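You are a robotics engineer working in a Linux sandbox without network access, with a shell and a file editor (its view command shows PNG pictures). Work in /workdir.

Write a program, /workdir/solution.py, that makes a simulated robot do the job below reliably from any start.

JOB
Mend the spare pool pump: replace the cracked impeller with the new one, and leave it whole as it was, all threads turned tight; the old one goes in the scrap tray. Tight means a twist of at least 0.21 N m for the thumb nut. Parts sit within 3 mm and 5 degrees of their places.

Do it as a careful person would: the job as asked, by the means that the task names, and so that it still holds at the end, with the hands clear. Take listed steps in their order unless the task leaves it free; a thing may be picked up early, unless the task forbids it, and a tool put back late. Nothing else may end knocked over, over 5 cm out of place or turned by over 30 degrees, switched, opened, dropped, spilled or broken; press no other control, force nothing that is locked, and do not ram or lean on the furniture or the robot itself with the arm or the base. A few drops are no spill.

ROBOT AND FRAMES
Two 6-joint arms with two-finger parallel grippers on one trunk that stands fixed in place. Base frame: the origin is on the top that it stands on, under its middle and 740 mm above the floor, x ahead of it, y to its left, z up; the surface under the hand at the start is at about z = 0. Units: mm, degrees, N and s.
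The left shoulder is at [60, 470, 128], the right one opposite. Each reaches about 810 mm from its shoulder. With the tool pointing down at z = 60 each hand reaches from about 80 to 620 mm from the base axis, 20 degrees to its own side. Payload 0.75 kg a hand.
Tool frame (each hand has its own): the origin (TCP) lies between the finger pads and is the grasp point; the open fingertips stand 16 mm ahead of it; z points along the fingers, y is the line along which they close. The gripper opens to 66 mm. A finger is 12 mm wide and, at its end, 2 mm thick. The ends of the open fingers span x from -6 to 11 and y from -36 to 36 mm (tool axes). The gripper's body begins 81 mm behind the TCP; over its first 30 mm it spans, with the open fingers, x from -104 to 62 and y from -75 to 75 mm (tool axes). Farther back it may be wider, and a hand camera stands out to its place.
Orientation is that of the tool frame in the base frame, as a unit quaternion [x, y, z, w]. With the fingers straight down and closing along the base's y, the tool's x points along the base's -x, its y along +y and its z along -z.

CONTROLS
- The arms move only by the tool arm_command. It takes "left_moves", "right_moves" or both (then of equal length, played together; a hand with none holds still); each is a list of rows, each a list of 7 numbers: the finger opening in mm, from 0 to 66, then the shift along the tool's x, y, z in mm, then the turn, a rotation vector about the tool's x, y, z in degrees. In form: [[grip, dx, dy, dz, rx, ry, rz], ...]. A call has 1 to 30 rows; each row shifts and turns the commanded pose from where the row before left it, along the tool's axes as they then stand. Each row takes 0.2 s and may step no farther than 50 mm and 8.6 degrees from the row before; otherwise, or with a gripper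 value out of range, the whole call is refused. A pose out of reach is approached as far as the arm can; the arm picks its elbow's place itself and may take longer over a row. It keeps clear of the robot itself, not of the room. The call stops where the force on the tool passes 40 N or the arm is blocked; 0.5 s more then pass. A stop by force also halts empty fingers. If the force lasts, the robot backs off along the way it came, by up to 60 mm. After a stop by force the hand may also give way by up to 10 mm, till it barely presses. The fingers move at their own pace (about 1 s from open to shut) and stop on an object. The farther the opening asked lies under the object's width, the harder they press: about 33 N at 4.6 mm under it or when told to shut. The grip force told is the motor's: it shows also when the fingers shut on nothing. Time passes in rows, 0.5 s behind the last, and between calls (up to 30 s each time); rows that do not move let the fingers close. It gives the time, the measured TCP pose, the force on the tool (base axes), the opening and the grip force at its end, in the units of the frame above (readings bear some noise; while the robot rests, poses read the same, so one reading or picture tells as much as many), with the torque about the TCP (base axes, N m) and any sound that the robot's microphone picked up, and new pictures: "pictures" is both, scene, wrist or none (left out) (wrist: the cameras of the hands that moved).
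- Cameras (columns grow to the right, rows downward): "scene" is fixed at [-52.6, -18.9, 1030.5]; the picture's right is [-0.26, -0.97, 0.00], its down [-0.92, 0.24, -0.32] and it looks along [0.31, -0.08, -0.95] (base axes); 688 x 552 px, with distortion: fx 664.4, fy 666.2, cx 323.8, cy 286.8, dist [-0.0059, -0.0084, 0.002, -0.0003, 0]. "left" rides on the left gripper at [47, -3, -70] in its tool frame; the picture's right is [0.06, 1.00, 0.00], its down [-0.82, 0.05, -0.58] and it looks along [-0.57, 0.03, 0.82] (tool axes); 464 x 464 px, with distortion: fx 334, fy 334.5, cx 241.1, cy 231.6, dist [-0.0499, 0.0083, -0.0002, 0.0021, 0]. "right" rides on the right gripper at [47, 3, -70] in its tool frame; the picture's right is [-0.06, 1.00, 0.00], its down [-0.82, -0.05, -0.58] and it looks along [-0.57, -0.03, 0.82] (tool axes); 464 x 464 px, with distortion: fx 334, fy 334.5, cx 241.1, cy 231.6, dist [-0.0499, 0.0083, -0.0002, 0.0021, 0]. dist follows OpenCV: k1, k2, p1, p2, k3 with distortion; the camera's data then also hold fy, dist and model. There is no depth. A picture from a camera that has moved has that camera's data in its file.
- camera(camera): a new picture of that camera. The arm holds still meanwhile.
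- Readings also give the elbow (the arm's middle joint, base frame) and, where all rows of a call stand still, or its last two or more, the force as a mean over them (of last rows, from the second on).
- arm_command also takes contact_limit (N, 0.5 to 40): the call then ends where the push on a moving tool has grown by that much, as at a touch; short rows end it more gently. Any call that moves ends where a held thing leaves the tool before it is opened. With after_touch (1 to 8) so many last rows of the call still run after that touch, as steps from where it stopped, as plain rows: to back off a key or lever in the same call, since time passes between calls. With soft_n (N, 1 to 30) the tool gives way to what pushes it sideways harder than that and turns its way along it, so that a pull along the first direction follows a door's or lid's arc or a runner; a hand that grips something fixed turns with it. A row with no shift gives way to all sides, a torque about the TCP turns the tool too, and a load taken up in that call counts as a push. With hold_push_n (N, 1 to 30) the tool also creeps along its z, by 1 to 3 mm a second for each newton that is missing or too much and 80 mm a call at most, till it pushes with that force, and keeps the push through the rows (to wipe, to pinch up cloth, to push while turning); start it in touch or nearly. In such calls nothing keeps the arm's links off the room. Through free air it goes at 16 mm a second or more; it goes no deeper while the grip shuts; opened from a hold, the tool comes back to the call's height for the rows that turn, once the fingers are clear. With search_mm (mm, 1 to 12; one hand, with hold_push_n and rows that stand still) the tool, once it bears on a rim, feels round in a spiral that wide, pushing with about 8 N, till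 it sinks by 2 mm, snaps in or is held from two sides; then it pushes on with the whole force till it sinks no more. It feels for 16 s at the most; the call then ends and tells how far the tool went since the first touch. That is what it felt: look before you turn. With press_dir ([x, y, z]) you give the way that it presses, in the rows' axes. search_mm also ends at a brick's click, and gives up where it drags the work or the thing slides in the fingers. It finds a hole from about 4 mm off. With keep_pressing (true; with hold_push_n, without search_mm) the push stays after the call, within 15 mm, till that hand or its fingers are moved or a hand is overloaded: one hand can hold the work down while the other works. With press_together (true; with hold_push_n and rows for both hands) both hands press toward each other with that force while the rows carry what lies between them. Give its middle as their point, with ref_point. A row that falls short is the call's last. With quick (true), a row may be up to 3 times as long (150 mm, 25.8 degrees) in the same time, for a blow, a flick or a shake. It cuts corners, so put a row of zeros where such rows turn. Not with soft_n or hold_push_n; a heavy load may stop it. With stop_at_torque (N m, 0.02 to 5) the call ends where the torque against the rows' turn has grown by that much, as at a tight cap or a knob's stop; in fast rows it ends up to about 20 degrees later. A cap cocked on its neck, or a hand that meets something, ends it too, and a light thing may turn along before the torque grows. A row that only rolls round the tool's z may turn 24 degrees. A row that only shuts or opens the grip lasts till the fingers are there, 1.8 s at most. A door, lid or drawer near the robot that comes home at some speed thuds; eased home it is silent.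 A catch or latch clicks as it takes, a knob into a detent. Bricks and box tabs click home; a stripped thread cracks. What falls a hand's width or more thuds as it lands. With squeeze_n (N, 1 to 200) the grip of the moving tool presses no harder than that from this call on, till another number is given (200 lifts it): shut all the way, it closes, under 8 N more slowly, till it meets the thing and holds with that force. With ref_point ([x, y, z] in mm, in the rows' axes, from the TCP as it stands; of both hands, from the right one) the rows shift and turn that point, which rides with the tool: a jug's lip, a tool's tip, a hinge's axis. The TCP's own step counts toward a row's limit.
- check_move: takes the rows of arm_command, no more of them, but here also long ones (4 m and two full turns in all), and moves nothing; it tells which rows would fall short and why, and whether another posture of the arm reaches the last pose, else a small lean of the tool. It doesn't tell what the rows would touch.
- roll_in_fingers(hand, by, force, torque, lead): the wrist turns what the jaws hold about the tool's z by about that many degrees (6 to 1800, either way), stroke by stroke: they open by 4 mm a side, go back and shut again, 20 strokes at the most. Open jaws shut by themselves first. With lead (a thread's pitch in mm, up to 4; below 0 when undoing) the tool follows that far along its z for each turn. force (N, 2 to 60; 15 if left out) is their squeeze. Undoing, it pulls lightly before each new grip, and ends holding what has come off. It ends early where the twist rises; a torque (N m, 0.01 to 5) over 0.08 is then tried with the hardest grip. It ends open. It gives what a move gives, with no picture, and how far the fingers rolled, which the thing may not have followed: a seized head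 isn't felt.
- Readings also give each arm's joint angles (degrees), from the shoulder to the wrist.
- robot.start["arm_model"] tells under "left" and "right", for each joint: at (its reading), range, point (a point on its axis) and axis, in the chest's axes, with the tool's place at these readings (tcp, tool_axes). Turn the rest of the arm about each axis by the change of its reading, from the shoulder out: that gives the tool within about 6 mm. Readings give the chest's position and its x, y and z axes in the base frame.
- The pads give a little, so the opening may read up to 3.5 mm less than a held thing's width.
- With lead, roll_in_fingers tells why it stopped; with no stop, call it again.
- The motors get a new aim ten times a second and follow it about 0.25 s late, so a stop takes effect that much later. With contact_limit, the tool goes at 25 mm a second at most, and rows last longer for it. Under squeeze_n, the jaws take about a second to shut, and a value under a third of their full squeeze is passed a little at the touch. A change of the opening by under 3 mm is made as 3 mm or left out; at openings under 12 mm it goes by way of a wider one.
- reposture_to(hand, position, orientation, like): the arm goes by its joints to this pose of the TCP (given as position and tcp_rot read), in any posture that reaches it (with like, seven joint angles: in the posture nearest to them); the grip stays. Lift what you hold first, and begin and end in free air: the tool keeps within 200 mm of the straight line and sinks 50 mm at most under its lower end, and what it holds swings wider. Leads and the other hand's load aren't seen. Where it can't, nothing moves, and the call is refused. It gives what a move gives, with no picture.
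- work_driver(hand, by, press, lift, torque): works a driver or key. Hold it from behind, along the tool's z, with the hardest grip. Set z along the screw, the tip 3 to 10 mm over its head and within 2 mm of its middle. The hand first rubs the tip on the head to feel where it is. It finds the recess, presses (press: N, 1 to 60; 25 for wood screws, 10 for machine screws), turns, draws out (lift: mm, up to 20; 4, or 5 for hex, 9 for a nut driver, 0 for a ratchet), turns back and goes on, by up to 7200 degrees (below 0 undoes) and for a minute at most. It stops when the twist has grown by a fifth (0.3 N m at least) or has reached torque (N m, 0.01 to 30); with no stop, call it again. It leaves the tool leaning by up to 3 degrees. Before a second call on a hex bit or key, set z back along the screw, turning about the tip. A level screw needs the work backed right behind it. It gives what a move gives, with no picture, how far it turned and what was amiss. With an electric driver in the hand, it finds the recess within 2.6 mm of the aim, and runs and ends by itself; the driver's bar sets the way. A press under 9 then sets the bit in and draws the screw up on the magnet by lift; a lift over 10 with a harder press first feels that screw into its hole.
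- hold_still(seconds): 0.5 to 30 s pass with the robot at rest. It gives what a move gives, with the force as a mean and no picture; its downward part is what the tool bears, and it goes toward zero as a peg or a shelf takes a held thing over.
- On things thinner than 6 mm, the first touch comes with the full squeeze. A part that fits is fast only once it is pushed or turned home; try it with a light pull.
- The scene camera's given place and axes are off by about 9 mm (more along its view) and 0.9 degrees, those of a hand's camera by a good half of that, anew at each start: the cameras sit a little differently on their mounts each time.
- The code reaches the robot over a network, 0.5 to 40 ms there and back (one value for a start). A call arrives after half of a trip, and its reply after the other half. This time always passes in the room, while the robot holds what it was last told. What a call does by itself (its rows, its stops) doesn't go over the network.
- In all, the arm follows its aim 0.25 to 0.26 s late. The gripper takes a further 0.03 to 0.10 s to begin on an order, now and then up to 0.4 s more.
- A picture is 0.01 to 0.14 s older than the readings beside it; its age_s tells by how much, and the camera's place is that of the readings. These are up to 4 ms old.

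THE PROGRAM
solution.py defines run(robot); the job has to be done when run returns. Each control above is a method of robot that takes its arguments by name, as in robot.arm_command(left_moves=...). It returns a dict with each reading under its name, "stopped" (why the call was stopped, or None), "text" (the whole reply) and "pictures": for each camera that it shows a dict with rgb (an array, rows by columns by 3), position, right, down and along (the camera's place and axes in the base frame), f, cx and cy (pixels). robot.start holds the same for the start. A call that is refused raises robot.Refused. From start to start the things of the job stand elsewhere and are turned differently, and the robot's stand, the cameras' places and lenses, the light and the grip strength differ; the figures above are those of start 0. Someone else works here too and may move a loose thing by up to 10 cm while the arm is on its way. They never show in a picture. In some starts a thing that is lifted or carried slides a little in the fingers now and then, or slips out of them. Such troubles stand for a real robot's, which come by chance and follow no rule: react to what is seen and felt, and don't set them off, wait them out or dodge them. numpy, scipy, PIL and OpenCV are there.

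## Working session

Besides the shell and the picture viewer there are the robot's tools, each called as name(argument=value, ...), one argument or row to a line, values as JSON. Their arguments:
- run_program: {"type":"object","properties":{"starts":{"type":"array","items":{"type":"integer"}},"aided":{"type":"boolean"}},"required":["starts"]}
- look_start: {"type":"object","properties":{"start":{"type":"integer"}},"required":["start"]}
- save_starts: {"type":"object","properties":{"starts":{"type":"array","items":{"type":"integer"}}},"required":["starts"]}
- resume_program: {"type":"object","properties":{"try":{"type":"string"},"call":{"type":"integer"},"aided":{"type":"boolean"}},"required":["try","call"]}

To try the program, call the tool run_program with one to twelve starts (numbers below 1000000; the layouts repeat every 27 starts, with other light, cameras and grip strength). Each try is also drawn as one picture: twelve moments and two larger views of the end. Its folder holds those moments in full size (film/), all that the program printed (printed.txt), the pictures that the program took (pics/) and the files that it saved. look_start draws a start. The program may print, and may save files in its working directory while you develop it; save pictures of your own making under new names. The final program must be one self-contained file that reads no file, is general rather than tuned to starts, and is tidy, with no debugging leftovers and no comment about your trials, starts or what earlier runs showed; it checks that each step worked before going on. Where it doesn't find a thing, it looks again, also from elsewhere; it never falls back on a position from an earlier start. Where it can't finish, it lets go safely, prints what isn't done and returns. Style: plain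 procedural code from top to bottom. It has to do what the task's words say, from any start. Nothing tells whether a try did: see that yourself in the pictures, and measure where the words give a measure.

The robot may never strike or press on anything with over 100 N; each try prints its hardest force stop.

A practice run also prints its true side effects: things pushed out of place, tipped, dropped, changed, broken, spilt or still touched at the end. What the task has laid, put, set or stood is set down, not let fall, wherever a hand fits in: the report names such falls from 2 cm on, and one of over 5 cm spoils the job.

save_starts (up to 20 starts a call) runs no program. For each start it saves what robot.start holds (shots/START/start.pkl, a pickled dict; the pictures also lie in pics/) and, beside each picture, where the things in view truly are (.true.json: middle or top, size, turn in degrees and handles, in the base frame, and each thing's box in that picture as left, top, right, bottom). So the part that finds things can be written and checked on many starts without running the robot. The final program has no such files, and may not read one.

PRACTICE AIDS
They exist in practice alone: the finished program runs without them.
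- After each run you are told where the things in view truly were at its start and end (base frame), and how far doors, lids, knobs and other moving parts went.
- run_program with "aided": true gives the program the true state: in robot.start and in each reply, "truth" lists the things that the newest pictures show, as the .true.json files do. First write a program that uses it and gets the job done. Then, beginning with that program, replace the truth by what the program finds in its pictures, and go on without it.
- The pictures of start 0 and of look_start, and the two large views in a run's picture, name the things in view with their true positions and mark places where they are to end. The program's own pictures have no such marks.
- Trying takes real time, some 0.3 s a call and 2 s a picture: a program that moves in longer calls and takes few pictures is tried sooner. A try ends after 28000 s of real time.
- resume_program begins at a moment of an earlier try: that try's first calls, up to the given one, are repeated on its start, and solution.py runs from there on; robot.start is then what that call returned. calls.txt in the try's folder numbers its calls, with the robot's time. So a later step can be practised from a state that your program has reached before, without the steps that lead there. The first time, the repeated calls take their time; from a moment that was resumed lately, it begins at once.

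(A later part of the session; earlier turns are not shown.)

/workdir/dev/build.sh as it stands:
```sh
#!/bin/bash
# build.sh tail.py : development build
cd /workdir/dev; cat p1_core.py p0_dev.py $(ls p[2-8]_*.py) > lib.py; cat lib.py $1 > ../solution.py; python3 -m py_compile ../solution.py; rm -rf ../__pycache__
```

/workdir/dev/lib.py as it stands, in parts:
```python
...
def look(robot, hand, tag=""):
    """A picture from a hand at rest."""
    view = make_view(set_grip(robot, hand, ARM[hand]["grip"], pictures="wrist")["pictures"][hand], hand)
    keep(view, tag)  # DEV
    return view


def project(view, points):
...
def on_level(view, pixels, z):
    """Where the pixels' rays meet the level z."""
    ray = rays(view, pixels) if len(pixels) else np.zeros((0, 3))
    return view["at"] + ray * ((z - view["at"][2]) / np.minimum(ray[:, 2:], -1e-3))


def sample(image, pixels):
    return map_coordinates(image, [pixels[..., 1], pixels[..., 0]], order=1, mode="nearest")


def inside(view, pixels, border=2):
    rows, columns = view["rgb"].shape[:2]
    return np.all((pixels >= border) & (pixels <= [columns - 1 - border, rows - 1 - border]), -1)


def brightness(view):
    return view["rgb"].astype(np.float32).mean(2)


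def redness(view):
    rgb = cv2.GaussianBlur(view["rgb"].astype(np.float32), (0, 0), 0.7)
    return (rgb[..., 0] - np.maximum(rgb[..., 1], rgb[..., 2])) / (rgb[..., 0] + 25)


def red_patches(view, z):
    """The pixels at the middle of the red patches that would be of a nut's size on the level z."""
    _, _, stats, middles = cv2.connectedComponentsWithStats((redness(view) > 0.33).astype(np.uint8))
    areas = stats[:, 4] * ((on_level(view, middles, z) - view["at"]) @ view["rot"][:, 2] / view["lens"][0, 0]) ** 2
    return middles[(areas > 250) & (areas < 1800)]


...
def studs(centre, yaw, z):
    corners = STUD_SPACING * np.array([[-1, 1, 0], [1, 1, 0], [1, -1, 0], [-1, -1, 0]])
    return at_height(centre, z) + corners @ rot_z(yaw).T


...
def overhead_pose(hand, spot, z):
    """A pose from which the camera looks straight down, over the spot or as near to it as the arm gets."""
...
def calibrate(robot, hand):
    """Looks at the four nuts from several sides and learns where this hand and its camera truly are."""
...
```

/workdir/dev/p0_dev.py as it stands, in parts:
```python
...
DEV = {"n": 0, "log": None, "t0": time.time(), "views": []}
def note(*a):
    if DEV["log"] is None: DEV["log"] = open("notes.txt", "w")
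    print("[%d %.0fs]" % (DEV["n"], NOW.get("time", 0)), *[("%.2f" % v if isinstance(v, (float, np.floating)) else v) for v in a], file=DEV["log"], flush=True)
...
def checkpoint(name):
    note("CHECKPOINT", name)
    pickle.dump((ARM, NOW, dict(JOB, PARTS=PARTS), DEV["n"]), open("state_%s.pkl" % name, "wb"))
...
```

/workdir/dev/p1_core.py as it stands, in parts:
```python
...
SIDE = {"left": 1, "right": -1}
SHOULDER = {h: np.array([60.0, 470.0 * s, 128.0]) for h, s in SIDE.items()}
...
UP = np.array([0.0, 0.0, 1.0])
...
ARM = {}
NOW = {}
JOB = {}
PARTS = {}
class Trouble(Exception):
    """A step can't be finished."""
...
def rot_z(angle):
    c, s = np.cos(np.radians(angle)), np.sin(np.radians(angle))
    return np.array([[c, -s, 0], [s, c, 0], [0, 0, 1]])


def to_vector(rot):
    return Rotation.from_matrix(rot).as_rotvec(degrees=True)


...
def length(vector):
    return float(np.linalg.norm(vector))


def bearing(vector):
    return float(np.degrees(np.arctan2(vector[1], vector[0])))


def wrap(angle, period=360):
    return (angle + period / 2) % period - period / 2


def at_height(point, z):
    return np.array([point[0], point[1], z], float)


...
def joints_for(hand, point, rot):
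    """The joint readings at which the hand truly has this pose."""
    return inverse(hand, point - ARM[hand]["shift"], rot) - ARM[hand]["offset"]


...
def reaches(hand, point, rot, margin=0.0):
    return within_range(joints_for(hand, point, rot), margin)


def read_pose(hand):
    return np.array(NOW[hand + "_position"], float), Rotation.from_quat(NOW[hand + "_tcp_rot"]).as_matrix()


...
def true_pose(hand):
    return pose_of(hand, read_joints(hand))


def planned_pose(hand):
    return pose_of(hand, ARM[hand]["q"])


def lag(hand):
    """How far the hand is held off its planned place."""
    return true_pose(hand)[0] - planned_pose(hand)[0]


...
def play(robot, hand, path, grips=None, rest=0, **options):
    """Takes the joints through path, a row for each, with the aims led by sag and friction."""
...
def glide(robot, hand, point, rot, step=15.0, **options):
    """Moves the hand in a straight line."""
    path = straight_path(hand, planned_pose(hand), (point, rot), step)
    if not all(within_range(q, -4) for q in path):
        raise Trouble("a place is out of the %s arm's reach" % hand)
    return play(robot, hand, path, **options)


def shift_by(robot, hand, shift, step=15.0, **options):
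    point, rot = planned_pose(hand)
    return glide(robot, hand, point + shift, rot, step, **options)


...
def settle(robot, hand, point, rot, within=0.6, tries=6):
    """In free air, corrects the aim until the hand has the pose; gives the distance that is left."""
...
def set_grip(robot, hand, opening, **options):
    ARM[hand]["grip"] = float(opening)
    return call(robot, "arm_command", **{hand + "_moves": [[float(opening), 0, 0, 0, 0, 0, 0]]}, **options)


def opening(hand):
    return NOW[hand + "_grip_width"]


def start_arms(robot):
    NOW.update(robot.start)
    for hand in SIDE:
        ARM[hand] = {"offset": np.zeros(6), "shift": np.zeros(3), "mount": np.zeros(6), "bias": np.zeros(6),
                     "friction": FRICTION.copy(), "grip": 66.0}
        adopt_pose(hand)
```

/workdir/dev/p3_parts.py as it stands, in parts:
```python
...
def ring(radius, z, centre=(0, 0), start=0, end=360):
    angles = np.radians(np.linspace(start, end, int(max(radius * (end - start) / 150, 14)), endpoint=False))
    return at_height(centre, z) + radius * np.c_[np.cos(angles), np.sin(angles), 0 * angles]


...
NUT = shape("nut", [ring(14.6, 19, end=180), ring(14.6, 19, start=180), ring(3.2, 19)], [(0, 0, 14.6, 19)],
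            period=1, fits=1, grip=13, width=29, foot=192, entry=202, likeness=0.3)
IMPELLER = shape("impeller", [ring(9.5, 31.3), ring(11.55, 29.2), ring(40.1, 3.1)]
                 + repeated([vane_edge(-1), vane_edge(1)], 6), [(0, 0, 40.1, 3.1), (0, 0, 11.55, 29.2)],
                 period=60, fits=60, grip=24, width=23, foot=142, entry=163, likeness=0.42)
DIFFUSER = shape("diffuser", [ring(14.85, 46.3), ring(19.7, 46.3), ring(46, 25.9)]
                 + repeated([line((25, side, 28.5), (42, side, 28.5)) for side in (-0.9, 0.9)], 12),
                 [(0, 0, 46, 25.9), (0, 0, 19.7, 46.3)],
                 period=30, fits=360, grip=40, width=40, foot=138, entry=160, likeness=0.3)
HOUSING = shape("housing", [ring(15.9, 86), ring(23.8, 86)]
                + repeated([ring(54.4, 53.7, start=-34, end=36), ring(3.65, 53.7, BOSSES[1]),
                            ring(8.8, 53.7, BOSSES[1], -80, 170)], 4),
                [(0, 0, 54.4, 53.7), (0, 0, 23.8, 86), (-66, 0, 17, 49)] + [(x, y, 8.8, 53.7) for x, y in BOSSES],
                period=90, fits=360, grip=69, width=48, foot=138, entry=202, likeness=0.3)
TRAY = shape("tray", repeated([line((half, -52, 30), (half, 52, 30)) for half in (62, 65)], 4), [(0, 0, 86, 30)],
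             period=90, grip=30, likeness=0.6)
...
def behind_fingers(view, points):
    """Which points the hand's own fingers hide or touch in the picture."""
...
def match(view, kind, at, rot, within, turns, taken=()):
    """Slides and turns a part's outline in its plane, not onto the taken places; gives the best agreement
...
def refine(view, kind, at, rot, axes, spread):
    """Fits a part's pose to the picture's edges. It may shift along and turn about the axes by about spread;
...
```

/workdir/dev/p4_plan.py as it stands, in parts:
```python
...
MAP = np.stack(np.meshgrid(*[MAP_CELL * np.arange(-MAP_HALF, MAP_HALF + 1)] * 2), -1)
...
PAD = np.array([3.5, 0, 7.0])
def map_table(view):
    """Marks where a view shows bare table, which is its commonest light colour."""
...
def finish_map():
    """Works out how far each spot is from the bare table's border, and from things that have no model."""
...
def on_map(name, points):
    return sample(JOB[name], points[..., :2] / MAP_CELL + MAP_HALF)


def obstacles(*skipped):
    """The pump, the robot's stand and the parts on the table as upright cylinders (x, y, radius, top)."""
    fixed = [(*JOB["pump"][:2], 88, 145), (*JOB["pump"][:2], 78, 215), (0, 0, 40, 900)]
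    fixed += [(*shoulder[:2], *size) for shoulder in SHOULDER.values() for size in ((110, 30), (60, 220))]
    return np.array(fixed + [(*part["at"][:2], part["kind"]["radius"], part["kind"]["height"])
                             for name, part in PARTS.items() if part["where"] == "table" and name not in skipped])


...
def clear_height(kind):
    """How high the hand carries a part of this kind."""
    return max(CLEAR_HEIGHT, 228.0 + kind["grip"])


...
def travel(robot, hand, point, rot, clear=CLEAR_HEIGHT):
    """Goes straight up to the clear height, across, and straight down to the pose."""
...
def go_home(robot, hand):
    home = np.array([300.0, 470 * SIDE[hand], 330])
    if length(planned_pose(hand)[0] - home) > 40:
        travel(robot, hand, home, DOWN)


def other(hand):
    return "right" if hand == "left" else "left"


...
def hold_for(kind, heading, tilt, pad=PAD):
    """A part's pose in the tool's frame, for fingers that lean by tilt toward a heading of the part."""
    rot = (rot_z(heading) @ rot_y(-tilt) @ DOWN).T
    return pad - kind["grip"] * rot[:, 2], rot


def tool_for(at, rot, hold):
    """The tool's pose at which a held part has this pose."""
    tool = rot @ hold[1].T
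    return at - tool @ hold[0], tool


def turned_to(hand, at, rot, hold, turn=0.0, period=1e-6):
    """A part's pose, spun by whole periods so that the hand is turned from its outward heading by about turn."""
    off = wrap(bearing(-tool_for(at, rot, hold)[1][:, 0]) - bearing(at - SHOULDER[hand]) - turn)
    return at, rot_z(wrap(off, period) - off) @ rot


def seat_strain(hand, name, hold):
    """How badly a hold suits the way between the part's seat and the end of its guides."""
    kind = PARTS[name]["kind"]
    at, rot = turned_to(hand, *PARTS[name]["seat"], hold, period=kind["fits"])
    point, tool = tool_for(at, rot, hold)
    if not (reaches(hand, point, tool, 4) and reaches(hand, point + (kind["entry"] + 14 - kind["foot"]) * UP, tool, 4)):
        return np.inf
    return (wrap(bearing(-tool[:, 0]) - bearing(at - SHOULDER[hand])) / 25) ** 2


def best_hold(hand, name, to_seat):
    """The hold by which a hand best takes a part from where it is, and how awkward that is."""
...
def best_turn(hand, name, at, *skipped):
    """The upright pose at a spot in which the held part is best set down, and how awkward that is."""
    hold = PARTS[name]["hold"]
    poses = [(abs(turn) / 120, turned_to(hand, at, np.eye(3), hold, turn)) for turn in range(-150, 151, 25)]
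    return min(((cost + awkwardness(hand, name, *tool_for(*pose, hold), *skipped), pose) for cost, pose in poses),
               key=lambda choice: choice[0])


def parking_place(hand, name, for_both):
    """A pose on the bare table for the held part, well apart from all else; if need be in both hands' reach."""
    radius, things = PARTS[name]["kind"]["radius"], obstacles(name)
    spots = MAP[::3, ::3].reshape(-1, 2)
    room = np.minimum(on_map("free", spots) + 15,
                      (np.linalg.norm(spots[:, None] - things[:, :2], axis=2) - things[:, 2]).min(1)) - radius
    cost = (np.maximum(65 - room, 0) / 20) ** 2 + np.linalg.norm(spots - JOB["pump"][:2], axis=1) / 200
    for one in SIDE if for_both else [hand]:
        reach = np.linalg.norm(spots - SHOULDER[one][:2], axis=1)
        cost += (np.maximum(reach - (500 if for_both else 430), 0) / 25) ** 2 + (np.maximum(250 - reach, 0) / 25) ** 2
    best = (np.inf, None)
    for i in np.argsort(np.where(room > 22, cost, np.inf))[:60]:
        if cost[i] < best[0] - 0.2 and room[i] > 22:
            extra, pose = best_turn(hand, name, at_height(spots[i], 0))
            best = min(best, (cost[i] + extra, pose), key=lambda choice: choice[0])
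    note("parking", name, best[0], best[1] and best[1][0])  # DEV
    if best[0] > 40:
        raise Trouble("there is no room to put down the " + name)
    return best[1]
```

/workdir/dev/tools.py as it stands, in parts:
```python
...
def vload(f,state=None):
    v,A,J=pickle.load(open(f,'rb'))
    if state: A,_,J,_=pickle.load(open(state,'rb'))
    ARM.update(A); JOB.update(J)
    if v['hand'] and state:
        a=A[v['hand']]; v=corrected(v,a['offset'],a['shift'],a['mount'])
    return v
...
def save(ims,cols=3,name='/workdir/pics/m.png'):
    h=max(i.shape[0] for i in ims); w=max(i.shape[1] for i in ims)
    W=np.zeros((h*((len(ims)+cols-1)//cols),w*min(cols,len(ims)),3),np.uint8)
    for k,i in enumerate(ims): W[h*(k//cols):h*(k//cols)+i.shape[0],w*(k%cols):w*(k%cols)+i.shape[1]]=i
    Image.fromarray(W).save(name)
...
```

```bash
cd /workdir/dev; cat > p5_handle.py <<'E'


# ---------------------------------------------------------------- finding parts

SURVEY = [(190, 40), (340, 150), (200, 270), (330, 430)]


def add_part(name, kind, where, at=(0, 0, 0), yaw=0.0):
    PARTS[name] = {"kind": kind, "where": where, "at": np.array(at, float), "rot": rot_z(yaw)}
    PARTS[name]["seat"] = PARTS[name]["at"], PARTS[name]["rot"]


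def sight(view, name, within, around=None):
    """Looks for a standing part near its last known place, or round another; takes the pose, if it is there."""
    part, kind = PARTS[name], PARTS[name]["kind"]
    at, rot = part["at"] if around is None else at_height(around, 0), rot_z(bearing(part["rot"][:, 0]))
    taken = [one["at"] for one in PARTS.values() if one is not part and one["kind"] is kind and one["where"] == "table"]
    if kind is NUT and around is not None:
        spots = [at_height(spot, 0) for spot in on_level(view, red_patches(view, 16), 16)]
        spots = [spot for spot in spots if on_map("free", spot[None])[0] > 0 and all(length(spot - t) > 20 for t in taken)]
        if not spots:
            return False
        at, within = min(spots, key=lambda spot: length(spot - part["at"])), 8
    count = max(int(kind["period"] / 3.7), 1)
    score, at, rot = match(view, kind, at, rot, within, wrap(np.arange(count) * kind["period"] / count, kind["period"]), taken)
    lean = 0.01 if kind is NUT or around is not None else 0.5
    at, rot, quality = refine(view, kind, at, rot, np.eye(3), np.array([2, 2, 1.5, lean, lean, 0.01 if kind is NUT else 3]))
    note("sight", name, "score", score, "q", quality, at, bearing(rot[:, 0]), np.degrees(rot[:2, 2]), "moved", at - part["at"], dev_truth(name, at))  # DEV
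    if score < kind["likeness"] or quality < 0.45 or (kind is NUT and not is_red(view, at, rot)):
        return False
    part["at"], part["rot"] = at, rot
    return True


def is_red(view, at, rot):
    points = at + ring(9, 19) @ rot.T
    return np.median(sample(redness(view), project(view, points))) > 0.3


def pipe_turn(view, part):
    """By how much the housing is turned from its supposed pose, by the side on which its dark pipe shows."""
    shades, light = [], np.percentile(brightness(view), 75)
    for turn in (0, 90, 180, 270):
        points = part["at"] + np.array([(-x, y, 44) for x in (68, 74) for y in (-6, 0, 6)]) @ (part["rot"] @ rot_z(turn)).T
        pixels = project(view, points)
        shown = inside(view, pixels).all() and not behind_fingers(view, points).any()
        shades.append(sample(brightness(view), pixels).mean() / light if shown else 0.4)
    note("pipe", np.array(shades))  # DEV
    return rot_z(90 * int(np.argmin(shades)))


def look_down(robot, hand, spot):
    """A picture of the table round a spot, which shows beyond the fingers."""
    go_home(robot, other(hand))
    ARM[hand]["grip"] = ARM[hand]["grip"] if "held" in ARM[hand] else 66.0
    toward = SHOULDER[hand][:2] - spot[:2]
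    travel(robot, hand, *overhead_pose(hand, spot[:2] + toward / length(toward) * min(70, length(toward) - 220), 320))
    return look(robot, hand, "down")


def survey(robot, hand):
    """Maps this hand's side of the table and looks there for the new impeller and the tray."""
    for x, y in SURVEY:
        travel(robot, hand, *overhead_pose(hand, np.array([x, y * SIDE[hand]], float), 320))
        view = look(robot, hand, "survey")
        map_table(view)
        for name, part in PARTS.items():
            if part["where"] == "lost" and sight(view, name, 260, view["at"]):
                part["where"] = "table"


def nearer_hand(spot):
    return "left" if spot[1] > 0 else "right"


def search(robot, name):
    """Looks for a part from above: round its last known place, then all over the table."""
    part = PARTS[name]
    last, first = part["at"][:2], nearer_hand(part["at"])
    spots = [(first, last + shift) for shift in ([0, 0], [70, 70], [-70, -70], [70, -70], [-70, 70])]
    spots += [(hand, np.array([x, y * SIDE[hand]], float)) for hand in (first, other(first))
              for x, y in ((200, -20), (400, -20), (420, 220), (220, 200), (400, 420))]
    for hand, spot in spots:
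        view = look_down(robot, hand, spot)
        if sight(view, name, 260, view["at"]):
            if part["kind"] is HOUSING:
                part["rot"] = part["rot"] @ pipe_turn(view, part)
            part["where"] = "table"
            return
    raise Trouble("the %s can't be found" % name)


# ---------------------------------------------------------------- taking and putting down

def lose(name, why):
    if PARTS[name]["where"] != "pump":
        PARTS[name]["where"] = "lost"
    raise Trouble("the %s %s" % (name, why))


def holds(hand, name):
    return -5 < opening(hand) - PARTS[name]["kind"]["width"] < 4 and ARM[hand]["grip"] == 0


def held_pose(hand, name):
    point, tool = true_pose(hand)
    at, rot = PARTS[name]["hold"]
    return point + tool @ at, tool @ rot


def come_round(robot, hand, name, hold):
    """Brings the open fingers round a part, checking from just above and from there that it is in its place."""
    part, kind = PARTS[name], PARTS[name]["kind"]
    go_home(robot, other(hand))
    ARM[hand]["grip"], above = kind["width"] + 15.0, (kind["height"] - kind["grip"] + 22) * UP
    point, tool = tool_for(part["at"], part["rot"], hold)
    travel(robot, hand, point + above, tool)
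    if not sight(look(robot, hand, "hover"), name, 12):
        lose(name, "isn't where it was")
    if length(to_vector(tool.T @ tool_for(part["at"], part["rot"], hold)[1])) > 9:
        raise Trouble("the %s has been turned" % name)
    point, tool = tool_for(part["at"], part["rot"], hold)
    glide(robot, hand, point + above, tool, 6)
    settle(robot, hand, point + above, tool, 1.5, 2)
    if glide(robot, hand, point, tool, 5)["stopped"] or lag(hand)[2] > 4:
        lose(name, "or something else is under the fingertips")
    if not sight(look(robot, hand, "around"), name, 6):
        lose(name, "isn't between the fingers")
    settle(robot, hand, *tool_for(part["at"], part["rot"], hold), 0.9, 3)


def close_on(robot, hand, name, hold):
    set_grip(robot, hand, 0)
    note("closed", name, opening(hand), lag(hand), NOW[hand + "_grip_force"])  # DEV
    if not holds(hand, name):
        lose(name, "isn't in the grip")
    PARTS[name]["hold"], ARM[hand]["held"] = hold, name


def pick(robot, hand, name, to_seat=False):
    """Takes a part from the table, or off the pump, and lifts it clear."""
    part, kind = PARTS[name], PARTS[name]["kind"]
    cost, hold = best_hold(hand, name, to_seat)
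    note("PICK", hand, name, cost)  # DEV
    if cost > 60:
        raise Trouble("the %s hand can't get at the %s" % (hand, name))
    come_round(robot, hand, name, hold)
    close_on(robot, hand, name, hold)
    rise = 12.0
    if part["where"] == "pump":
        part["seat"], rise = (part["at"], part["rot"]), kind["entry"] + 8 - kind["foot"]
    shift_by(robot, hand, rise * UP, 4)
    note("lifted", opening(hand), lag(hand), NOW[hand + "_ft_force"])  # DEV
    if NOW["stopped"] or lag(hand)[2] < -5:
        raise Trouble("the %s doesn't come away" % name)
    check_hold(robot, hand, name)
    part["where"] = "hand"


def check_hold(robot, hand, name):
    """Measures how the part sits in the fingers."""
    part, kind = PARTS[name], PARTS[name]["kind"]
    view = look(robot, hand, "held")
    if not holds(hand, name):
        raise Trouble("the %s has slipped out" % name)
    score, at, rot = match(view, kind, *held_pose(hand, name), 7, [0] if kind is NUT else np.arange(-6, 7, 3))
    at, rot, quality = refine(view, kind, at, rot, view["tool"], np.array([3, 1, 3, 1, 3, 0.01 if kind is NUT else 3]))
    hold = view["tool"].T @ (at - view["tcp"]), view["tool"].T @ rot
    note("hold", name, "score", score, "q", quality, hold[0] + kind["grip"] * hold[1][:, 2], "d", hold[0] - part["hold"][0], to_vector(hold[1] @ part["hold"][1].T), "at", at, bearing(rot[:, 0]), dev_truth(name, at))  # DEV
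    if quality < 0.4:
        raise Trouble("the %s doesn't show in the grip" % name)
    part["hold"] = hold


def lower(robot, hand, depth, press=3.5):
    """Goes down by depth in short stages, or until the hand is held back by press."""
    count = int(np.ceil(depth / 3.5))
    for _ in range(count):
        shift_by(robot, hand, -UP * depth / count, 2)
        note("  lower", true_pose(hand)[0], lag(hand), NOW[hand + "_ft_force"])  # DEV
        if NOW["stopped"] or lag(hand)[2] > press:
            break


def relax(robot, hand, keep=0.5):
    """Takes the push off what the hand rests on."""
    point, rot = planned_pose(hand)
    glide(robot, hand, at_height(point, true_pose(hand)[0][2] - keep), rot, 3)


def let_go(robot, hand, name, where):
    """Opens the fingers and lifts them clear of the part."""
    part, kind = PARTS[name], PARTS[name]["kind"]
    at, rot = held_pose(hand, name)
    part["at"], part["rot"], part["where"] = at, rot_z(bearing(rot[:, 0])), where
    del ARM[hand]["held"]
    set_grip(robot, hand, kind["width"] + 15)
    shift_by(robot, hand, (kind["height"] - kind["grip"] + 22) * UP, 8)


def set_down(robot, hand, name, at, rot):
    """Stands the held part at a pose on the table, and looks that it stands there."""
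    part, kind = PARTS[name], PARTS[name]["kind"]
    travel(robot, hand, *tool_for(at + 40 * UP, rot, part["hold"]), clear_height(kind))
    check_hold(robot, hand, name)
    glide(robot, hand, *tool_for(at + 7 * UP, rot, part["hold"]), 5)
    if not NOW["stopped"] and lag(hand)[2] < 4:
        lower(robot, hand, 21)
    if not holds(hand, name) or abs(held_pose(hand, name)[0][2] - at[2]) > 7:
        raise Trouble("the %s doesn't come down on its place" % name)
    relax(robot, hand)
    let_go(robot, hand, name, "table")
    if not sight(look(robot, hand, "parked"), name, 12):
        lose(name, "doesn't stand where it was put")


def park(robot, hand, name, for_both=False):
    set_down(robot, hand, name, *parking_place(hand, name, for_both))


def fetch(robot, hand, name, to_seat=False):
    """Gets a part from the table into this hand, by way of the other hand where that one is much better placed."""
    if PARTS[name]["where"] == "lost":
        search(robot, name)
    cost = best_hold(hand, name, to_seat)[0]
    if cost > 7 and best_hold(other(hand), name, False)[0] + 4 < cost:
        pick(robot, other(hand), name)
        park(robot, other(hand), name, for_both=True)
    pick(robot, hand, name, to_seat)


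# ---------------------------------------------------------------- fitting parts to the pump

PROBES = [np.zeros(3)] + [radius * rot_z(angle)[:, 0] for radius, count in ((1.2, 6), (2.4, 10))
                          for angle in np.arange(count) * 360 / count]


def feel_in(robot, hand, name, at, rot, start, goal):
    """Lowers the held part over a pose from the height start until its foot is under the height goal; where it
    lands on something, tries round about."""
    hold, kind = PARTS[name]["hold"], PARTS[name]["kind"]
    for i, probe in enumerate(PROBES):
        spin = rot_z((0, 1, -1)[i % 3] * 70 / kind["radius"] * (kind is not NUT))
        point, tool = tool_for(at_height(at + probe, start), spin @ rot, hold)
        glide(robot, hand, point, tool, 4)
        settle(robot, hand, point, tool, 0.5, 4)
        lower(robot, hand, start - goal + 6, 4.5)
        foot = held_pose(hand, name)[0][2]
        note("probe", name, i, "foot", foot, lag(hand), dev_truth(name, at))  # DEV
        if not holds(hand, name):
            break
        if foot < goal:
            return
        start = min(foot + 3.5, start)
        glide(robot, hand, *tool_for(at_height(at + probe, start), spin @ rot, hold), 3)
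    raise Trouble("the %s doesn't go in" % name)


def fit(robot, hand, name):
    """Brings the held impeller, diffuser or housing to its seat, and looks that it sits there."""
    part, kind = PARTS[name], PARTS[name]["kind"]
    at, rot = turned_to(hand, *part["seat"], part["hold"], period=kind["fits"])
    travel(robot, hand, *tool_for(at_height(at, kind["entry"] + 13), rot, part["hold"]), clear_height(kind))
    check_hold(robot, hand, name)
    feel_in(robot, hand, name, at, rot, kind["entry"] + 4, at[2] + (11 if kind is IMPELLER else 2))
    if kind is IMPELLER:
        lower(robot, hand, held_pose(hand, name)[0][2] - at[2] + 6, 9)
    relax(robot, hand)
    let_go(robot, hand, name, "pump")
    seen = sight(look(robot, hand, "fitted"), name, 6)
    note("FITTED", name, seen, part["at"] - at, to_vector(part["rot"] @ rot.T))  # DEV
E
cat > p6_nuts.py <<'E'


# ---------------------------------------------------------------- thumb nuts

NUT_OPEN = 43.0


def nut_grip(hand, name):
    """How the hand works a nut: its tilt, the place on its pads, and half of its stroke about the stud."""
    stud = PARTS[name]["seat"][0]
    upright = [(0, PAD * [0, 1, 1], half) for half in (164, 152)]
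    for tilt, pad, half in upright + [(tilt, PAD, half) for half in range(80, 23, -4) for tilt in (6, 12, 18, 24, 27)]:
        hold = hold_for(NUT, 0, tilt, pad)
        if all(reaches(hand, *tool_for(*turned_to(hand, at_height(stud, z), np.eye(3), hold, turn), hold), -1)
               for z in (NUT["foot"], NUT["entry"] + 5) for turn in (-half, 0, half)):
            return tilt, pad, half
    raise Trouble("the %s is out of reach" % name)


def stroke(hand, foot, hold, start, end, pitch=1.0):
    """The joint settings that turn the hand about a nut from one heading to another, following its thread."""
    step = 23.5 if length(hold[0][:2]) < 1e-3 else 8.0
    turns = np.linspace(start, end, int(np.ceil(abs(end - start) / step)) + 1)
    return [joints_for(hand, *tool_for(*turned_to(hand, foot + UP * pitch * (turn - start) / 360, np.eye(3), hold, turn), hold))
            for turn in turns]


def regrip(robot, hand, name, foot, hold, start, end):
    """Opens the fingers, turns them back round the nut and shuts them again."""
    path = stroke(hand, foot, hold, start, end, 0)
    play(robot, hand, path[:1] + path + path[-1:], [NUT_OPEN] * (len(path) + 1) + [0])
    if not holds(hand, name):
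        raise Trouble("the fingers have lost the " + name)


def comes_off(robot, hand):
    """Pulls lightly on the held nut; tells whether it follows."""
    height = true_pose(hand)[0][2]
    shift_by(robot, hand, UP * (6 + lag(hand)[2]), 3)
    note("  pull", true_pose(hand)[0][2] - height)  # DEV
    return true_pose(hand)[0][2] - height > 3


def twist(hand):
    """The torque with which the hand's last joint turns clockwise, its own friction included."""
    return -float(np.dot(NOW[hand + "_torque"], read_pose(hand)[1][:, 2]))


def unscrew(robot, hand, name):
    """Turns a nut back, stroke by stroke, till a light pull lifts it off its stud."""
    part = PARTS[name]
    tilt, pad, half = nut_grip(hand, name)
    hold = hold_for(NUT, bearing(part["at"] - SHOULDER[hand]) - bearing(part["rot"][:, 0]), tilt, pad)
    note("UNSCREW", name, tilt, half)  # DEV
    come_round(robot, hand, name, hold)
    note("  seen-model", part["at"] - part["seat"][0])  # DEV
    foot, heading = at_height(part["seat"][0], max(part["at"][2], NUT["foot"])), 0
    while foot[2] < NUT["entry"] + 2:
        regrip(robot, hand, name, foot, hold, heading, -half)
        play(robot, hand, stroke(hand, foot, hold, -half, half)[1:])
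        foot, heading = foot + UP * half / 180, half
        part["at"] = foot
        note("stroke", foot[2], opening(hand), lag(hand), twist(hand), dev_truth(name, foot))  # DEV
        if holds(hand, name) and comes_off(robot, hand):
            part["hold"], part["where"], part["thread"], ARM[hand]["held"] = hold, "hand", foot[2] - NUT["foot"], name
            return shift_by(robot, hand, 6 * UP, 3)
        play(robot, hand, stroke(hand, foot, hold, half, half), [ARM[hand]["grip"]])
    raise Trouble("the %s doesn't come off" % name)
E
cat >> p0_dev.py <<'E'

# DEV-BEGIN
def dev_truth(name, at):
    kind = PARTS[name]["kind"]
    key = {"nut": "thumb nut", "housing": "pump housing", "diffuser": "pump diffuser", "tray": "scrap tray"}.get(kind["name"], "new impeller" if "new" in name else "cracked impeller")
    t = [t for t in NOW.get("truth") or [] if t["name"] == key]
    t = sorted(t, key=lambda t: length(np.array(t["centre"]) - at))
    return "TRUE %s z%s yaw %s tilt %s" % (t[0]["centre"][:2], t[0]["foot_top_z"], t[0]["yaw"], t[0]["tilt"]) if t else ""
# DEV-END
E
cat > t11.py <<'E'
NUTS = ["thumb nut %d" % i for i in (1, 2, 3, 4)]
def prepare(robot):
    start_arms(robot)
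    add_part("new impeller", IMPELLER, "lost")
    add_part("scrap tray", TRAY, "lost")
    for hand in SIDE:
        go_home(robot, other(hand))
        calibrate(robot, hand)
        survey(robot, hand)
    for name in ("new impeller", "scrap tray"):
        if PARTS[name]["where"] == "lost":
            search(robot, name)
    for name, stud in zip(NUTS, studs(JOB["pump"], JOB["yaw"], NUT["foot"])):
        add_part(name, NUT, "pump", stud)
    for name, kind in (("housing", HOUSING), ("diffuser", DIFFUSER), ("old impeller", IMPELLER)):
        add_part(name, kind, "pump", at_height(JOB["pump"], kind["foot"]), JOB["yaw"])
    finish_map()
def run(robot):
    prepare(robot); checkpoint('prepared')
    hand = nearer_hand(JOB["pump"])
    for name in NUTS:
        unscrew(robot, hand, name); park(robot, hand, name); checkpoint(name[-1])
    for name in ("housing", "diffuser"):
        pick(robot, hand, name); park(robot, hand, name); checkpoint(name)
    pick(robot, hand, "old impeller"); park(robot, hand, "old impeller", True); checkpoint('old')
    PARTS["new impeller"]["seat"] = PARTS["old impeller"]["seat"]
    for name in ("new impeller", "diffuser", "housing"):
        fetch(robot, hand, name, True); fit(robot, hand, name); checkpoint('fit_'+name.split()[0])
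E
./build.sh t11.py; cat > an7.py <<'E'
from tools import *
import time
exec(open('t11.py').read())
for s in (1,2,5,6,15,23):
    PARTS.clear(); JOB.clear(); ARM.clear()
    fs=sorted(glob.glob(f'/workdir/runs/020_start{s}/views/*survey*'))
    vs=[vload(f) for f in fs]
    add_part("new impeller", IMPELLER, "lost"); add_part("scrap tray", TRAY, "lost")
    n=lib.note; lib.note=lambda *a:None
    for view in vs:
        map_table(view)
        for name, part in PARTS.items():
            if part["where"] == "lost" and sight(view, name, 260, view["at"]): part["where"] = "table"
    for name, stud in zip(NUTS, studs(JOB["pump"], JOB["yaw"], NUT["foot"])): add_part(name, NUT, "pump", stud)
    for name, kind in (("housing", HOUSING), ("diffuser", DIFFUSER), ("old impeller", IMPELLER)): add_part(name, kind, "pump", at_height(JOB["pump"], kind["foot"]), JOB["yaw"])
    finish_map(); hand=nearer_hand(JOB['pump']); print('==',s,hand,JOB['pump'],[(k,p['where'],p['at']) for k,p in list(PARTS.items())[:2]])
    def desc(hold): return 'tilt %.0f'%np.degrees(np.arccos(-hold[1][2,2]))
    for name in NUTS+['housing','diffuser','old impeller']:
        t0=time.time(); p=PARTS[name]
        if name in NUTS:
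            g=nut_grip(hand,name); p['hold']=hold_for(NUT,0,g[0],g[1]); d=(g[0],g[2])
        else:
            c,p['hold']=best_hold(hand,name,False); d=(round(c,2),desc(p['hold']))
        at,rot=parking_place(hand,name,name=='old impeller'); p.update(at=at,rot=rot,where='table')
        c,h=best_hold(hand,name,name!='old impeller')
        print('  ',name,d,at,'back %.1f'%c,h and desc(h),'%.1fs'%(time.time()-t0))
    PARTS["new impeller"]["seat"] = PARTS["old impeller"]["seat"]
    for h,name,ts in ((hand,'new impeller',True),(other(hand),'new impeller',False),('right','old impeller',False)):
        c,hold=best_hold(h,name,ts); print('  ',h,name,'%.1f'%c,hold and desc(hold))
    PARTS['old impeller']['hold']=hold; c,pose=best_turn('right','old impeller',at_height(PARTS['scrap tray']['at'],4),'scrap tray'); print('   tray',c,bearing(-tool_for(*pose,hold)[1][:,0]))
E
python3 an7.py
```

```text
== 1 left [355.84 107.74   0.  ] [('new impeller', 'table', array([208.22, 111.38,  -0.3 ])), ('scrap tray', 'table', array([ 334.72, -242.19,   -0.28]))]
   thumb nut 1 (0, 164) [355. 295.   0.] back 0.1 tilt 0 0.2s
   thumb nut 2 (0, 164) [445. 280.   0.] back 0.2 tilt 0 0.2s
   thumb nut 3 (24, 80) [220. 235.   0.] back 4.2 tilt 24 0.1s
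   thumb nut 4 (0, 164) [265. 325.   0.] back 0.0 tilt 0 0.0s
   housing (0.83, 'tilt 5') [ 55. 205.   0.] back 0.8 tilt 5 0.0s
   diffuser (0.0, 'tilt 0') [310. 415.   0.] back 0.0 tilt 0 0.0s
   old impeller (0.0, 'tilt 0') [175. -20.   0.] back 0.0 tilt 0 0.0s
   left new impeller 8.2 tilt 30
   right new impeller 8.0 tilt 30
   right old impeller 0.0 tilt 0
   tray 0.22368899836459052 64.66726258047989
== 2 left [380.49  68.33   0.  ] [('new impeller', 'table', array([259.22, -80.8 ,   0.06])), ('scrap tray', 'table', array([ 362.18, -281.63,    0.12]))]
   thumb nut 1 (0, 164) [190.  85.   0.] back 0.1 tilt 0 0.4s
   thumb nut 2 (0, 164) [325. 250.   0.] back 0.4 tilt 0 0.3s
   thumb nut 3 (27, 52) [415. 235.   0.] back 4.5 tilt 27 0.0s
   thumb nut 4 (12, 80) [220. 175.   0.] back 2.2 tilt 12 0.1s
   housing (2.5, 'tilt 15') [ 70. 220.   0.] back 2.5 tilt 15 0.0s
   diffuser (0.83, 'tilt 5') [310. 370.   0.] back 0.8 tilt 5 0.0s
   old impeller (0.0, 'tilt 0') [130. -35.   0.] back 0.2 tilt 0 0.0s
   left new impeller 1.1 tilt 5
   right new impeller 0.5 tilt 0
   right old impeller 0.3 tilt 0
   tray 0.0 31.938287776475118
== 5 right [334.74 -36.83   0.  ] [('new impeller', 'table', array([176.46, -70.89,  -0.35])), ('scrap tray', 'lost', array([0., 0., 0.]))]
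   thumb nut 1 (27, 76) [ 250. -200.    0.] back 4.6 tilt 27 0.2s
   thumb nut 2 (27, 44) [ 160. -185.    0.] back 4.5 tilt 27 0.1s
   thumb nut 3 (0, 164) [  70. -125.    0.] back 0.2 tilt 0 0.2s
   thumb nut 4 (0, 164) [  70. -215.    0.] back 0.0 tilt 0 0.2s
   housing (3.33, 'tilt 20') [130.  70.   0.] back 3.8 tilt 20 0.0s
   diffuser (0.83, 'tilt 5') [ -20. -170.    0.] back 1.5 tilt 5 0.2sTraceback (most recent call last):
  File "/workdir/dev/an7.py", line 24, in <module>
    at,rot=parking_place(hand,name,name=='old impeller'); p.update(at=at,rot=rot,where='table')
           ~~~~~~~~~~~~~^^^^^^^^^^^^^^^^^^^^^^^^^^^^^^^^
  File "/workdir/dev/lib.py", line 923, in parking_place
    raise Trouble("there is no room to put down the " + name)
lib.Trouble: there is no room to put down the old impeller
```

```bash
cd /workdir/dev; python3 - <<'E'
s=open('p4_plan.py').read()
a=s.index('def parking_place')
s=s[:a]+'''def parking_place(hand, name, taker):
    """A pose on the bare table for the held part, apart from all else, where the taker can get it again.
    Small parts go into small gaps, and the ground that both hands reach stays free where it can."""
    radius, things = PARTS[name]["kind"]["radius"], obstacles(name)
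    spots = MAP[::2, ::2].reshape(-1, 2)
    gaps = np.linalg.norm(spots[:, None] - things[:, :2], axis=2) - things[:, 2] - radius
    room = np.minimum(on_map("free", spots) + 10 - radius, gaps.min(1))
    reach = {one: np.linalg.norm(spots - SHOULDER[one][:2], axis=1) for one in SIDE}
    cost = (np.maximum(40 - room, 0) / 15) ** 2 + room / 150 + np.linalg.norm(spots - JOB["pump"][:2], axis=1) / 300
    cost += (np.maximum(175 - np.linalg.norm(spots, axis=1), 0) / 25) ** 2 + (np.maximum(110 - spots[:, 0], 0) / 25) ** 2
    cost += (np.maximum(190 - np.linalg.norm(spots - JOB["pump"][:2], axis=1), 0) / 20) ** 2
    for one in {hand, taker}:
        cost += (np.maximum(reach[one] - (470 if hand == taker else 530), 0) / 25) ** 2 + (np.maximum(240 - reach[one], 0) / 25) ** 2
    cost += 1.5 * (hand == taker) * (reach[other(hand)] < 560 + radius) * (JOB["pump"][1] > 0)
    best = (np.inf, None)
    for i in np.argsort(np.where(room > 15, cost, np.inf))[:150]:
        if cost[i] < best[0] - 0.2 and room[i] > 15:
            extra, pose = best_turn(hand, name, at_height(spots[i], 0))
            best = min(best, (cost[i] + extra, pose), key=lambda choice: choice[0])
    note("parking", name, best[0], best[1] and best[1][0])  # DEV
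    if best[0] > 60:
        raise Trouble("there is no room to put down the " + name)
    return best[1]
'''
s=s.replace('''    return (wrap(bearing(-tool[:, 0]) - bearing(at - SHOULDER[hand])) / 25) ** 2''','''    if kind is IMPELLER and tool[2, 2] > -np.cos(np.radians(17)):
        return np.inf
    return (wrap(bearing(-tool[:, 0]) - bearing(at - SHOULDER[hand])) / 25) ** 2''')
open('p4_plan.py','w').write(s)
s=open('p5_handle.py').read()
a=s.index('def park('); b=s.index('# ---------------------------------------------------------------- fitting')
s=s[:a]+'''def park(robot, hand, name, taker=None):
    set_down(robot, hand, name, *parking_place(hand, name, taker or hand))


def fetch(robot, hand, name, to_seat=False):
    """Gets a part from the table into this hand; from an awkward spot, either hand first moves it to a better one."""
    if PARTS[name]["where"] == "lost":
        search(robot, name)
    cost = best_hold(hand, name, to_seat)[0]
    if cost > 8:
        easier, mover = min((best_hold(one, name, False)[0], one) for one in SIDE)
        if easier + 4 < cost:
            pick(robot, mover, name)
            park(robot, mover, name, hand)
    pick(robot, hand, name, to_seat)


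'''+s[b:]
open('p5_handle.py','w').write(s)
s=open('t11.py').read()
s=s.replace('park(robot, hand, "old impeller", True)','park(robot, hand, "old impeller", "right")')
open('t11.py','w').write(s)
s=open('an7.py').read()
s=s.replace("parking_place(hand,name,name=='old impeller')","parking_place(hand,name,'right' if name=='old impeller' else hand)")
s=s.replace("    finish_map();","    if PARTS['scrap tray']['where']=='lost': PARTS['scrap tray'].update(where='table',at=JOB['pump']+[-17,-350,0])\n    finish_map();")
s=s.replace("for s in (1,2","ims=[]\nfor s in (1,2")
s+='''    im=np.zeros((261,261,3),np.uint8); im[...,1]=np.clip(JOB['free']*3,0,160); im[...,0]=200*(JOB['strange']==0)
    im=cv2.resize(im,None,fx=3,fy=3,interpolation=0)
    for x,y,r,t in obstacles(): cv2.circle(im,(int((x/5+130.5)*3),int((y/5+130.5)*3)),int(r*.6),(255,255,255),1)
    ims.append(np.ascontiguousarray(im[:,330:].transpose(1,0,2)[::-1,::-1]))
save(ims,2)
'''
open('an7.py','w').write(s)
E
./build.sh t11.py; python3 an7.py
```

```text
== 1 left [355.84 107.74   0.  ] [('new impeller', 'table', array([208.22, 111.38,  -0.3 ])), ('scrap tray', 'table', array([ 334.72, -242.19,   -0.28]))]
   thumb nut 1 (0, 164) [180. 200.   0.] back 0.2 tilt 0 0.0s
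   thumb nut 2 (0, 164) [190. 270.   0.] back 0.2 tilt 0 0.1s
   thumb nut 3 (24, 80) [280. 280.   0.] back 4.1 tilt 24 0.1s
   thumb nut 4 (0, 164) [350. 310.   0.] back 0.1 tilt 0 0.1s
   housing (0.83, 'tilt 5') [490. 290.   0.] back 0.8 tilt 5 0.0s
   diffuser (0.0, 'tilt 0') [280. 380.   0.] back 0.0 tilt 0 0.0s
   old impeller (0.0, 'tilt 0') [210. -10.   0.] back 0.1 tilt 0 0.0s
   left new impeller 11.6 tilt 0
   right new impeller 8.0 tilt 30
   right old impeller 0.8 tilt 0
   tray 0.22368899795991118 64.66726306380082
== 2 left [380.49  68.33   0.  ] [('new impeller', 'table', array([259.22, -80.8 ,   0.06])), ('scrap tray', 'table', array([ 362.18, -281.63,    0.12]))]
   thumb nut 1 (0, 164) [400. 340.   0.] back 0.0 tilt 0 0.0s
   thumb nut 2 (0, 164) [400. 260.   0.] back 0.1 tilt 0 0.1s
   thumb nut 3 (27, 52) [330. 250.   0.] back 4.5 tilt 27 0.0s
   thumb nut 4 (12, 80) [470. 250.   0.] back 2.0 tilt 12 0.0s
   housing (2.5, 'tilt 15') [190. 160.   0.] back 2.5 tilt 15 0.1s
   diffuser (0.83, 'tilt 5') [260. 320.   0.] back 0.8 tilt 5 0.0s
   old impeller (0.0, 'tilt 0') [170.   0.   0.] back 0.2 tilt 0 0.0s
   left new impeller 1.1 tilt 5
   right new impeller 0.5 tilt 0
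   right old impeller 0.6 tilt 0
   tray 0.0 31.93828757667312
== 5 right [334.74 -36.83   0.  ] [('new impeller', 'table', array([176.46, -70.89,  -0.35])), ('scrap tray', 'table', array([ 317.74, -386.83,    0.  ]))]
   thumb nut 1 (27, 76) [ 200. -170.    0.] back 4.5 tilt 27 0.0s
   thumb nut 2 (27, 44) [ 240. -230.    0.] back 4.7 tilt 27 0.3s
   thumb nut 3 (0, 164) [ 120. -150.    0.] back 0.1 tilt 0 0.4s
   thumb nut 4 (0, 164) [ 170. -230.    0.] back 0.2 tilt 0 0.4s
   housing (3.33, 'tilt 20') [  50. -250.    0.] back 3.3 tilt 20 0.0s
   diffuser (0.83, 'tilt 5') [ 330. -220.    0.] back 1.8 tilt 5 0.2s
   old impeller (0.83, 'tilt 5') [ 200. -300.    0.] back 0.3 tilt 0 0.0s
   right new impeller 5.4 tilt 5
   left new impeller 2.0 tilt 0
   right old impeller 0.3 tilt 0
   tray 0.4166666666666667 67.88402515165616
== 6 left [281.77  40.29   0.  ] [('new impeller', 'table', array([ 118.4 , -113.14,   -0.05])), ('scrap tray', 'table', array([ 273.33, -308.65,    1.22]))]
   thumb nut 1 (0, 164) [420. 170.   0.] back 0.2 tilt 0 0.0s
   thumb nut 2 (0, 164) [370. 220.   0.] back 0.0 tilt 0 0.0s
   thumb nut 3 (27, 76) [300. 230.   0.] back 4.5 tilt 27 0.0s
   thumb nut 4 (0, 164) [230. 250.   0.] back 0.2 tilt 0 0.1s
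   housing (0.83, 'tilt 5') [110. 180.   0.] back 0.8 tilt 5 0.0s
   diffuser (0.0, 'tilt 0') [460. 260.   0.] back 0.0 tilt 0 0.0s
   old impeller (0.0, 'tilt 0') [130. -10.   0.] back 3.8 tilt 0 0.3s
   left new impeller 1.4 tilt 5
   right new impeller 0.0 tilt 0
   right old impeller 5.5 tilt 0
   tray 0.03451461272006155 37.101601208885256
== 15 right [349.8  -33.35   0.  ] [('new impeller', 'table', array([ 197.68, -231.24,   -2.54])), ('scrap tray', 'table', array([ 332.8 , -383.35,    0.  ]))]
   thumb nut 1 (27, 76) [ 430. -210.    0.] back 4.6 tilt 27 0.7s
   thumb nut 2 (27, 44) [ 170. -110.    0.] back 4.6 tilt 27 0.6s
   thumb nut 3 (0, 164) [ 360. -230.    0.] back 0.0 tilt 0 0.1s
   thumb nut 4 (0, 164) [ 110. -140.    0.] back 0.2 tilt 0 0.2s
   housing (3.33, 'tilt 20') [160.  10.   0.] back 3.4 tilt 20 0.1s
   diffuser (0.83, 'tilt 5') [  80. -230.    0.] back 0.8 tilt 5 0.0s
   old impeller (0.83, 'tilt 5') [ 290. -200.    0.] back 1.3 tilt 0 0.2s
   right new impeller 1.2 tilt 5
   left new impeller inf None
   right old impeller 1.3 tilt 0
   tray 0.20833333333333334 42.621812259900814
== 23 left [351.46  39.49   0.  ] [('new impeller', 'table', array([187.07, 163.67,  -0.09])), ('scrap tray', 'table', array([ 208.43, -191.93,   -0.68]))]
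   thumb nut 1 (0, 164) [280. 240.   0.] back 0.2 tilt 0 0.2s
   thumb nut 2 (0, 164) [350. 240.   0.] back 0.1 tilt 0 0.0s
   thumb nut 3 (27, 48) [430. 220.   0.] back 4.6 tilt 27 0.1s
   thumb nut 4 (24, 80) [430. 290.   0.] back 4.1 tilt 24 0.1s
   housing (2.5, 'tilt 15') [310. 360.   0.] back 2.5 tilt 15 0.0s
   diffuser (0.83, 'tilt 5') [510. 350.   0.] back 0.8 tilt 5 0.0s
   old impeller (0.0, 'tilt 0') [170. -30.   0.] back 0.1 tilt 0 0.0s
   left new impeller 0.3 tilt 0
   right new impeller 3.4 tilt 20
   right old impeller 0.0 tilt 0
   tray 0.0 61.907193532073514
```

View /workdir/pics/m.png

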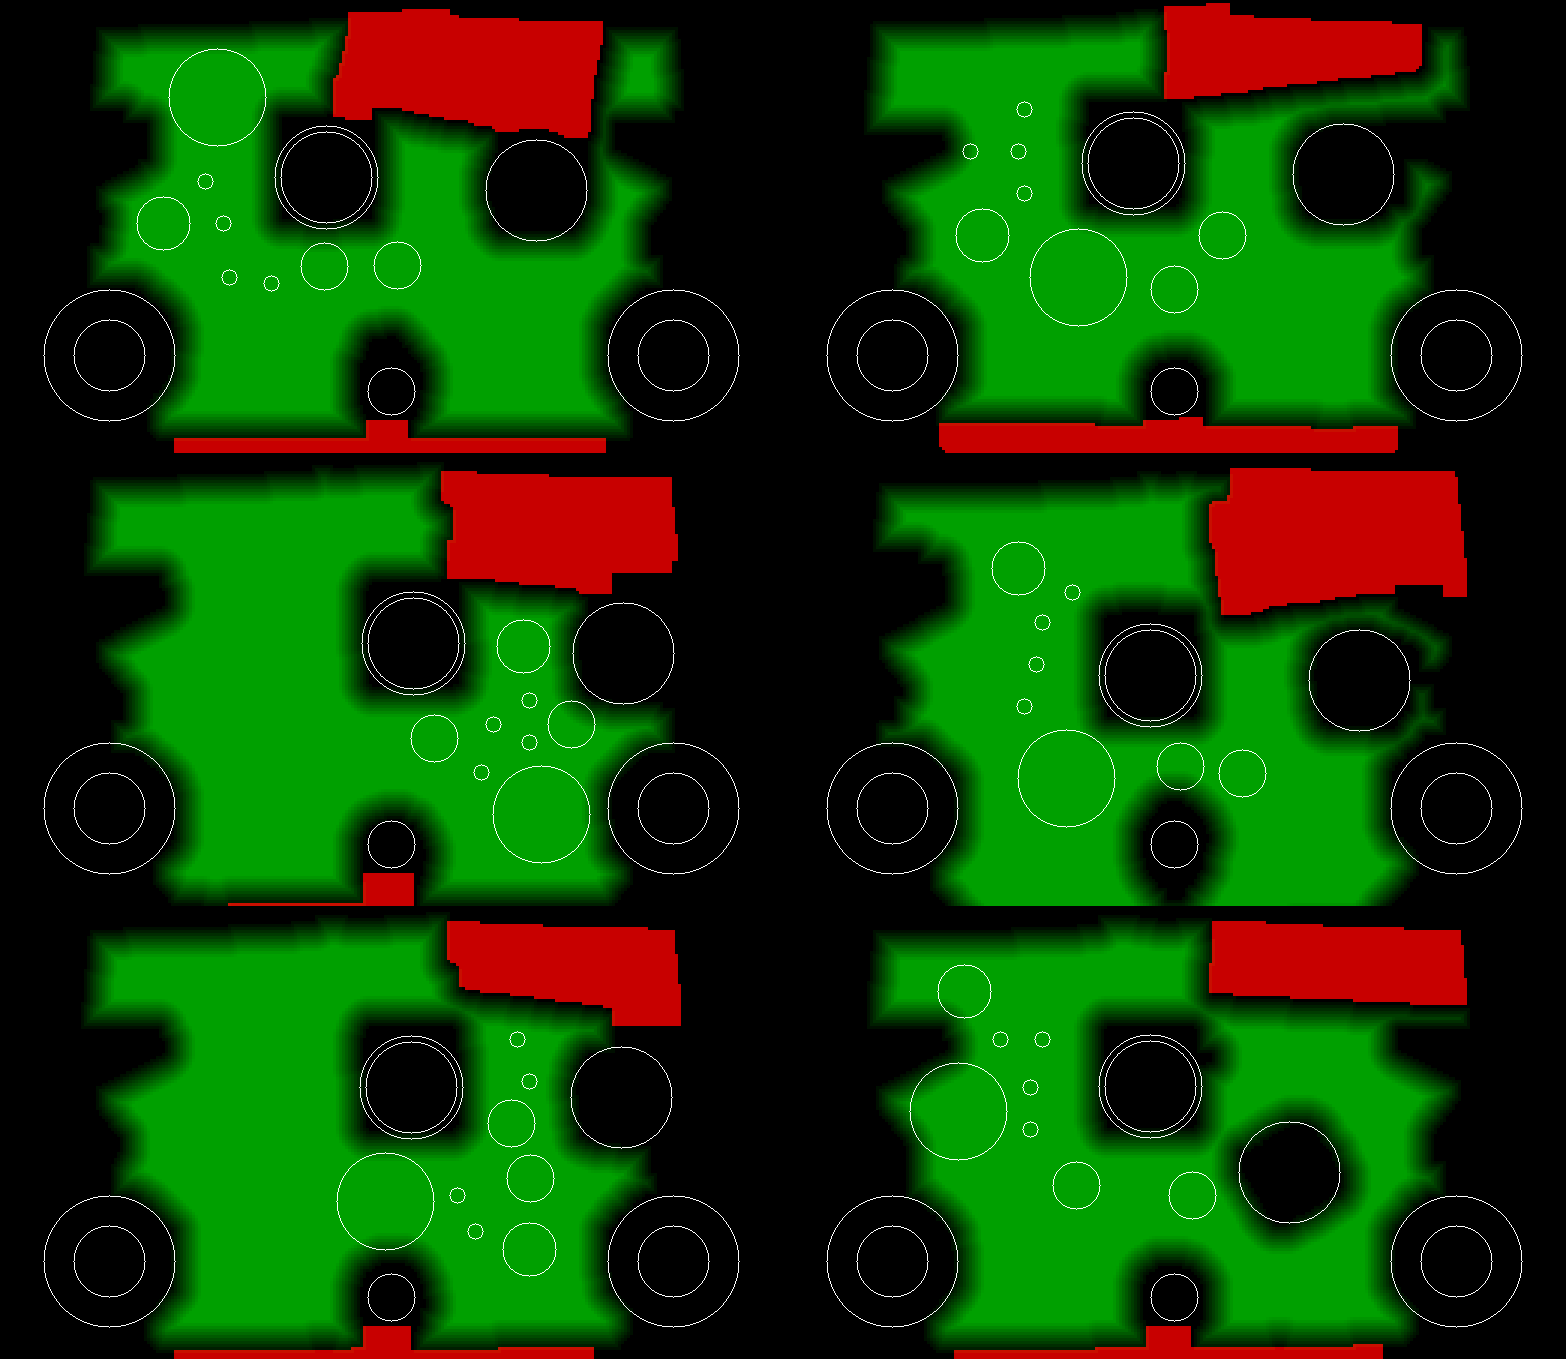

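```bash
cd /workdir/dev; python3 - <<'E'
s=open('p6_nuts.py').read()
s=s.replace('''    upright = [(0, PAD * [0, 1, 1], half) for half in (164, 152)]
    for tilt, pad, half in upright + [(tilt, PAD, half) for half in range(80, 23, -4) for tilt in (6, 12, 18, 24, 27)]:
''','''    grips = [(0, PAD * [0, 1, 1], half) for half in (164, 152)]
    grips += [(tilt, PAD, half) for half in range(80, 23, -4) for tilt in range(3, 28, 3)]
    for tilt, pad, half in sorted(grips, key=lambda grip: 1.5 * grip[0] - grip[2]):
''')
open('p6_nuts.py','w').write(s)
s=open('p4_plan.py').read()
s=s.replace("1.5 * (hand == taker) * (reach[other(hand)] < 560 + radius) * (JOB[\"pump\"][1] > 0)","1.0 * (hand == taker) * (reach[other(hand)] < 560 + radius)")
open('p4_plan.py','w').write(s)
s=open('t11.py').read()
s=s.replace("        unscrew(robot, hand, name); park(robot, hand, name);","        h = nearer_hand(PARTS[name]['at']); unscrew(robot, h, name); park(robot, h, name);")
open('t11.py','w').write(s)
E
./build.sh t11.py
```

```text
(no output)
```

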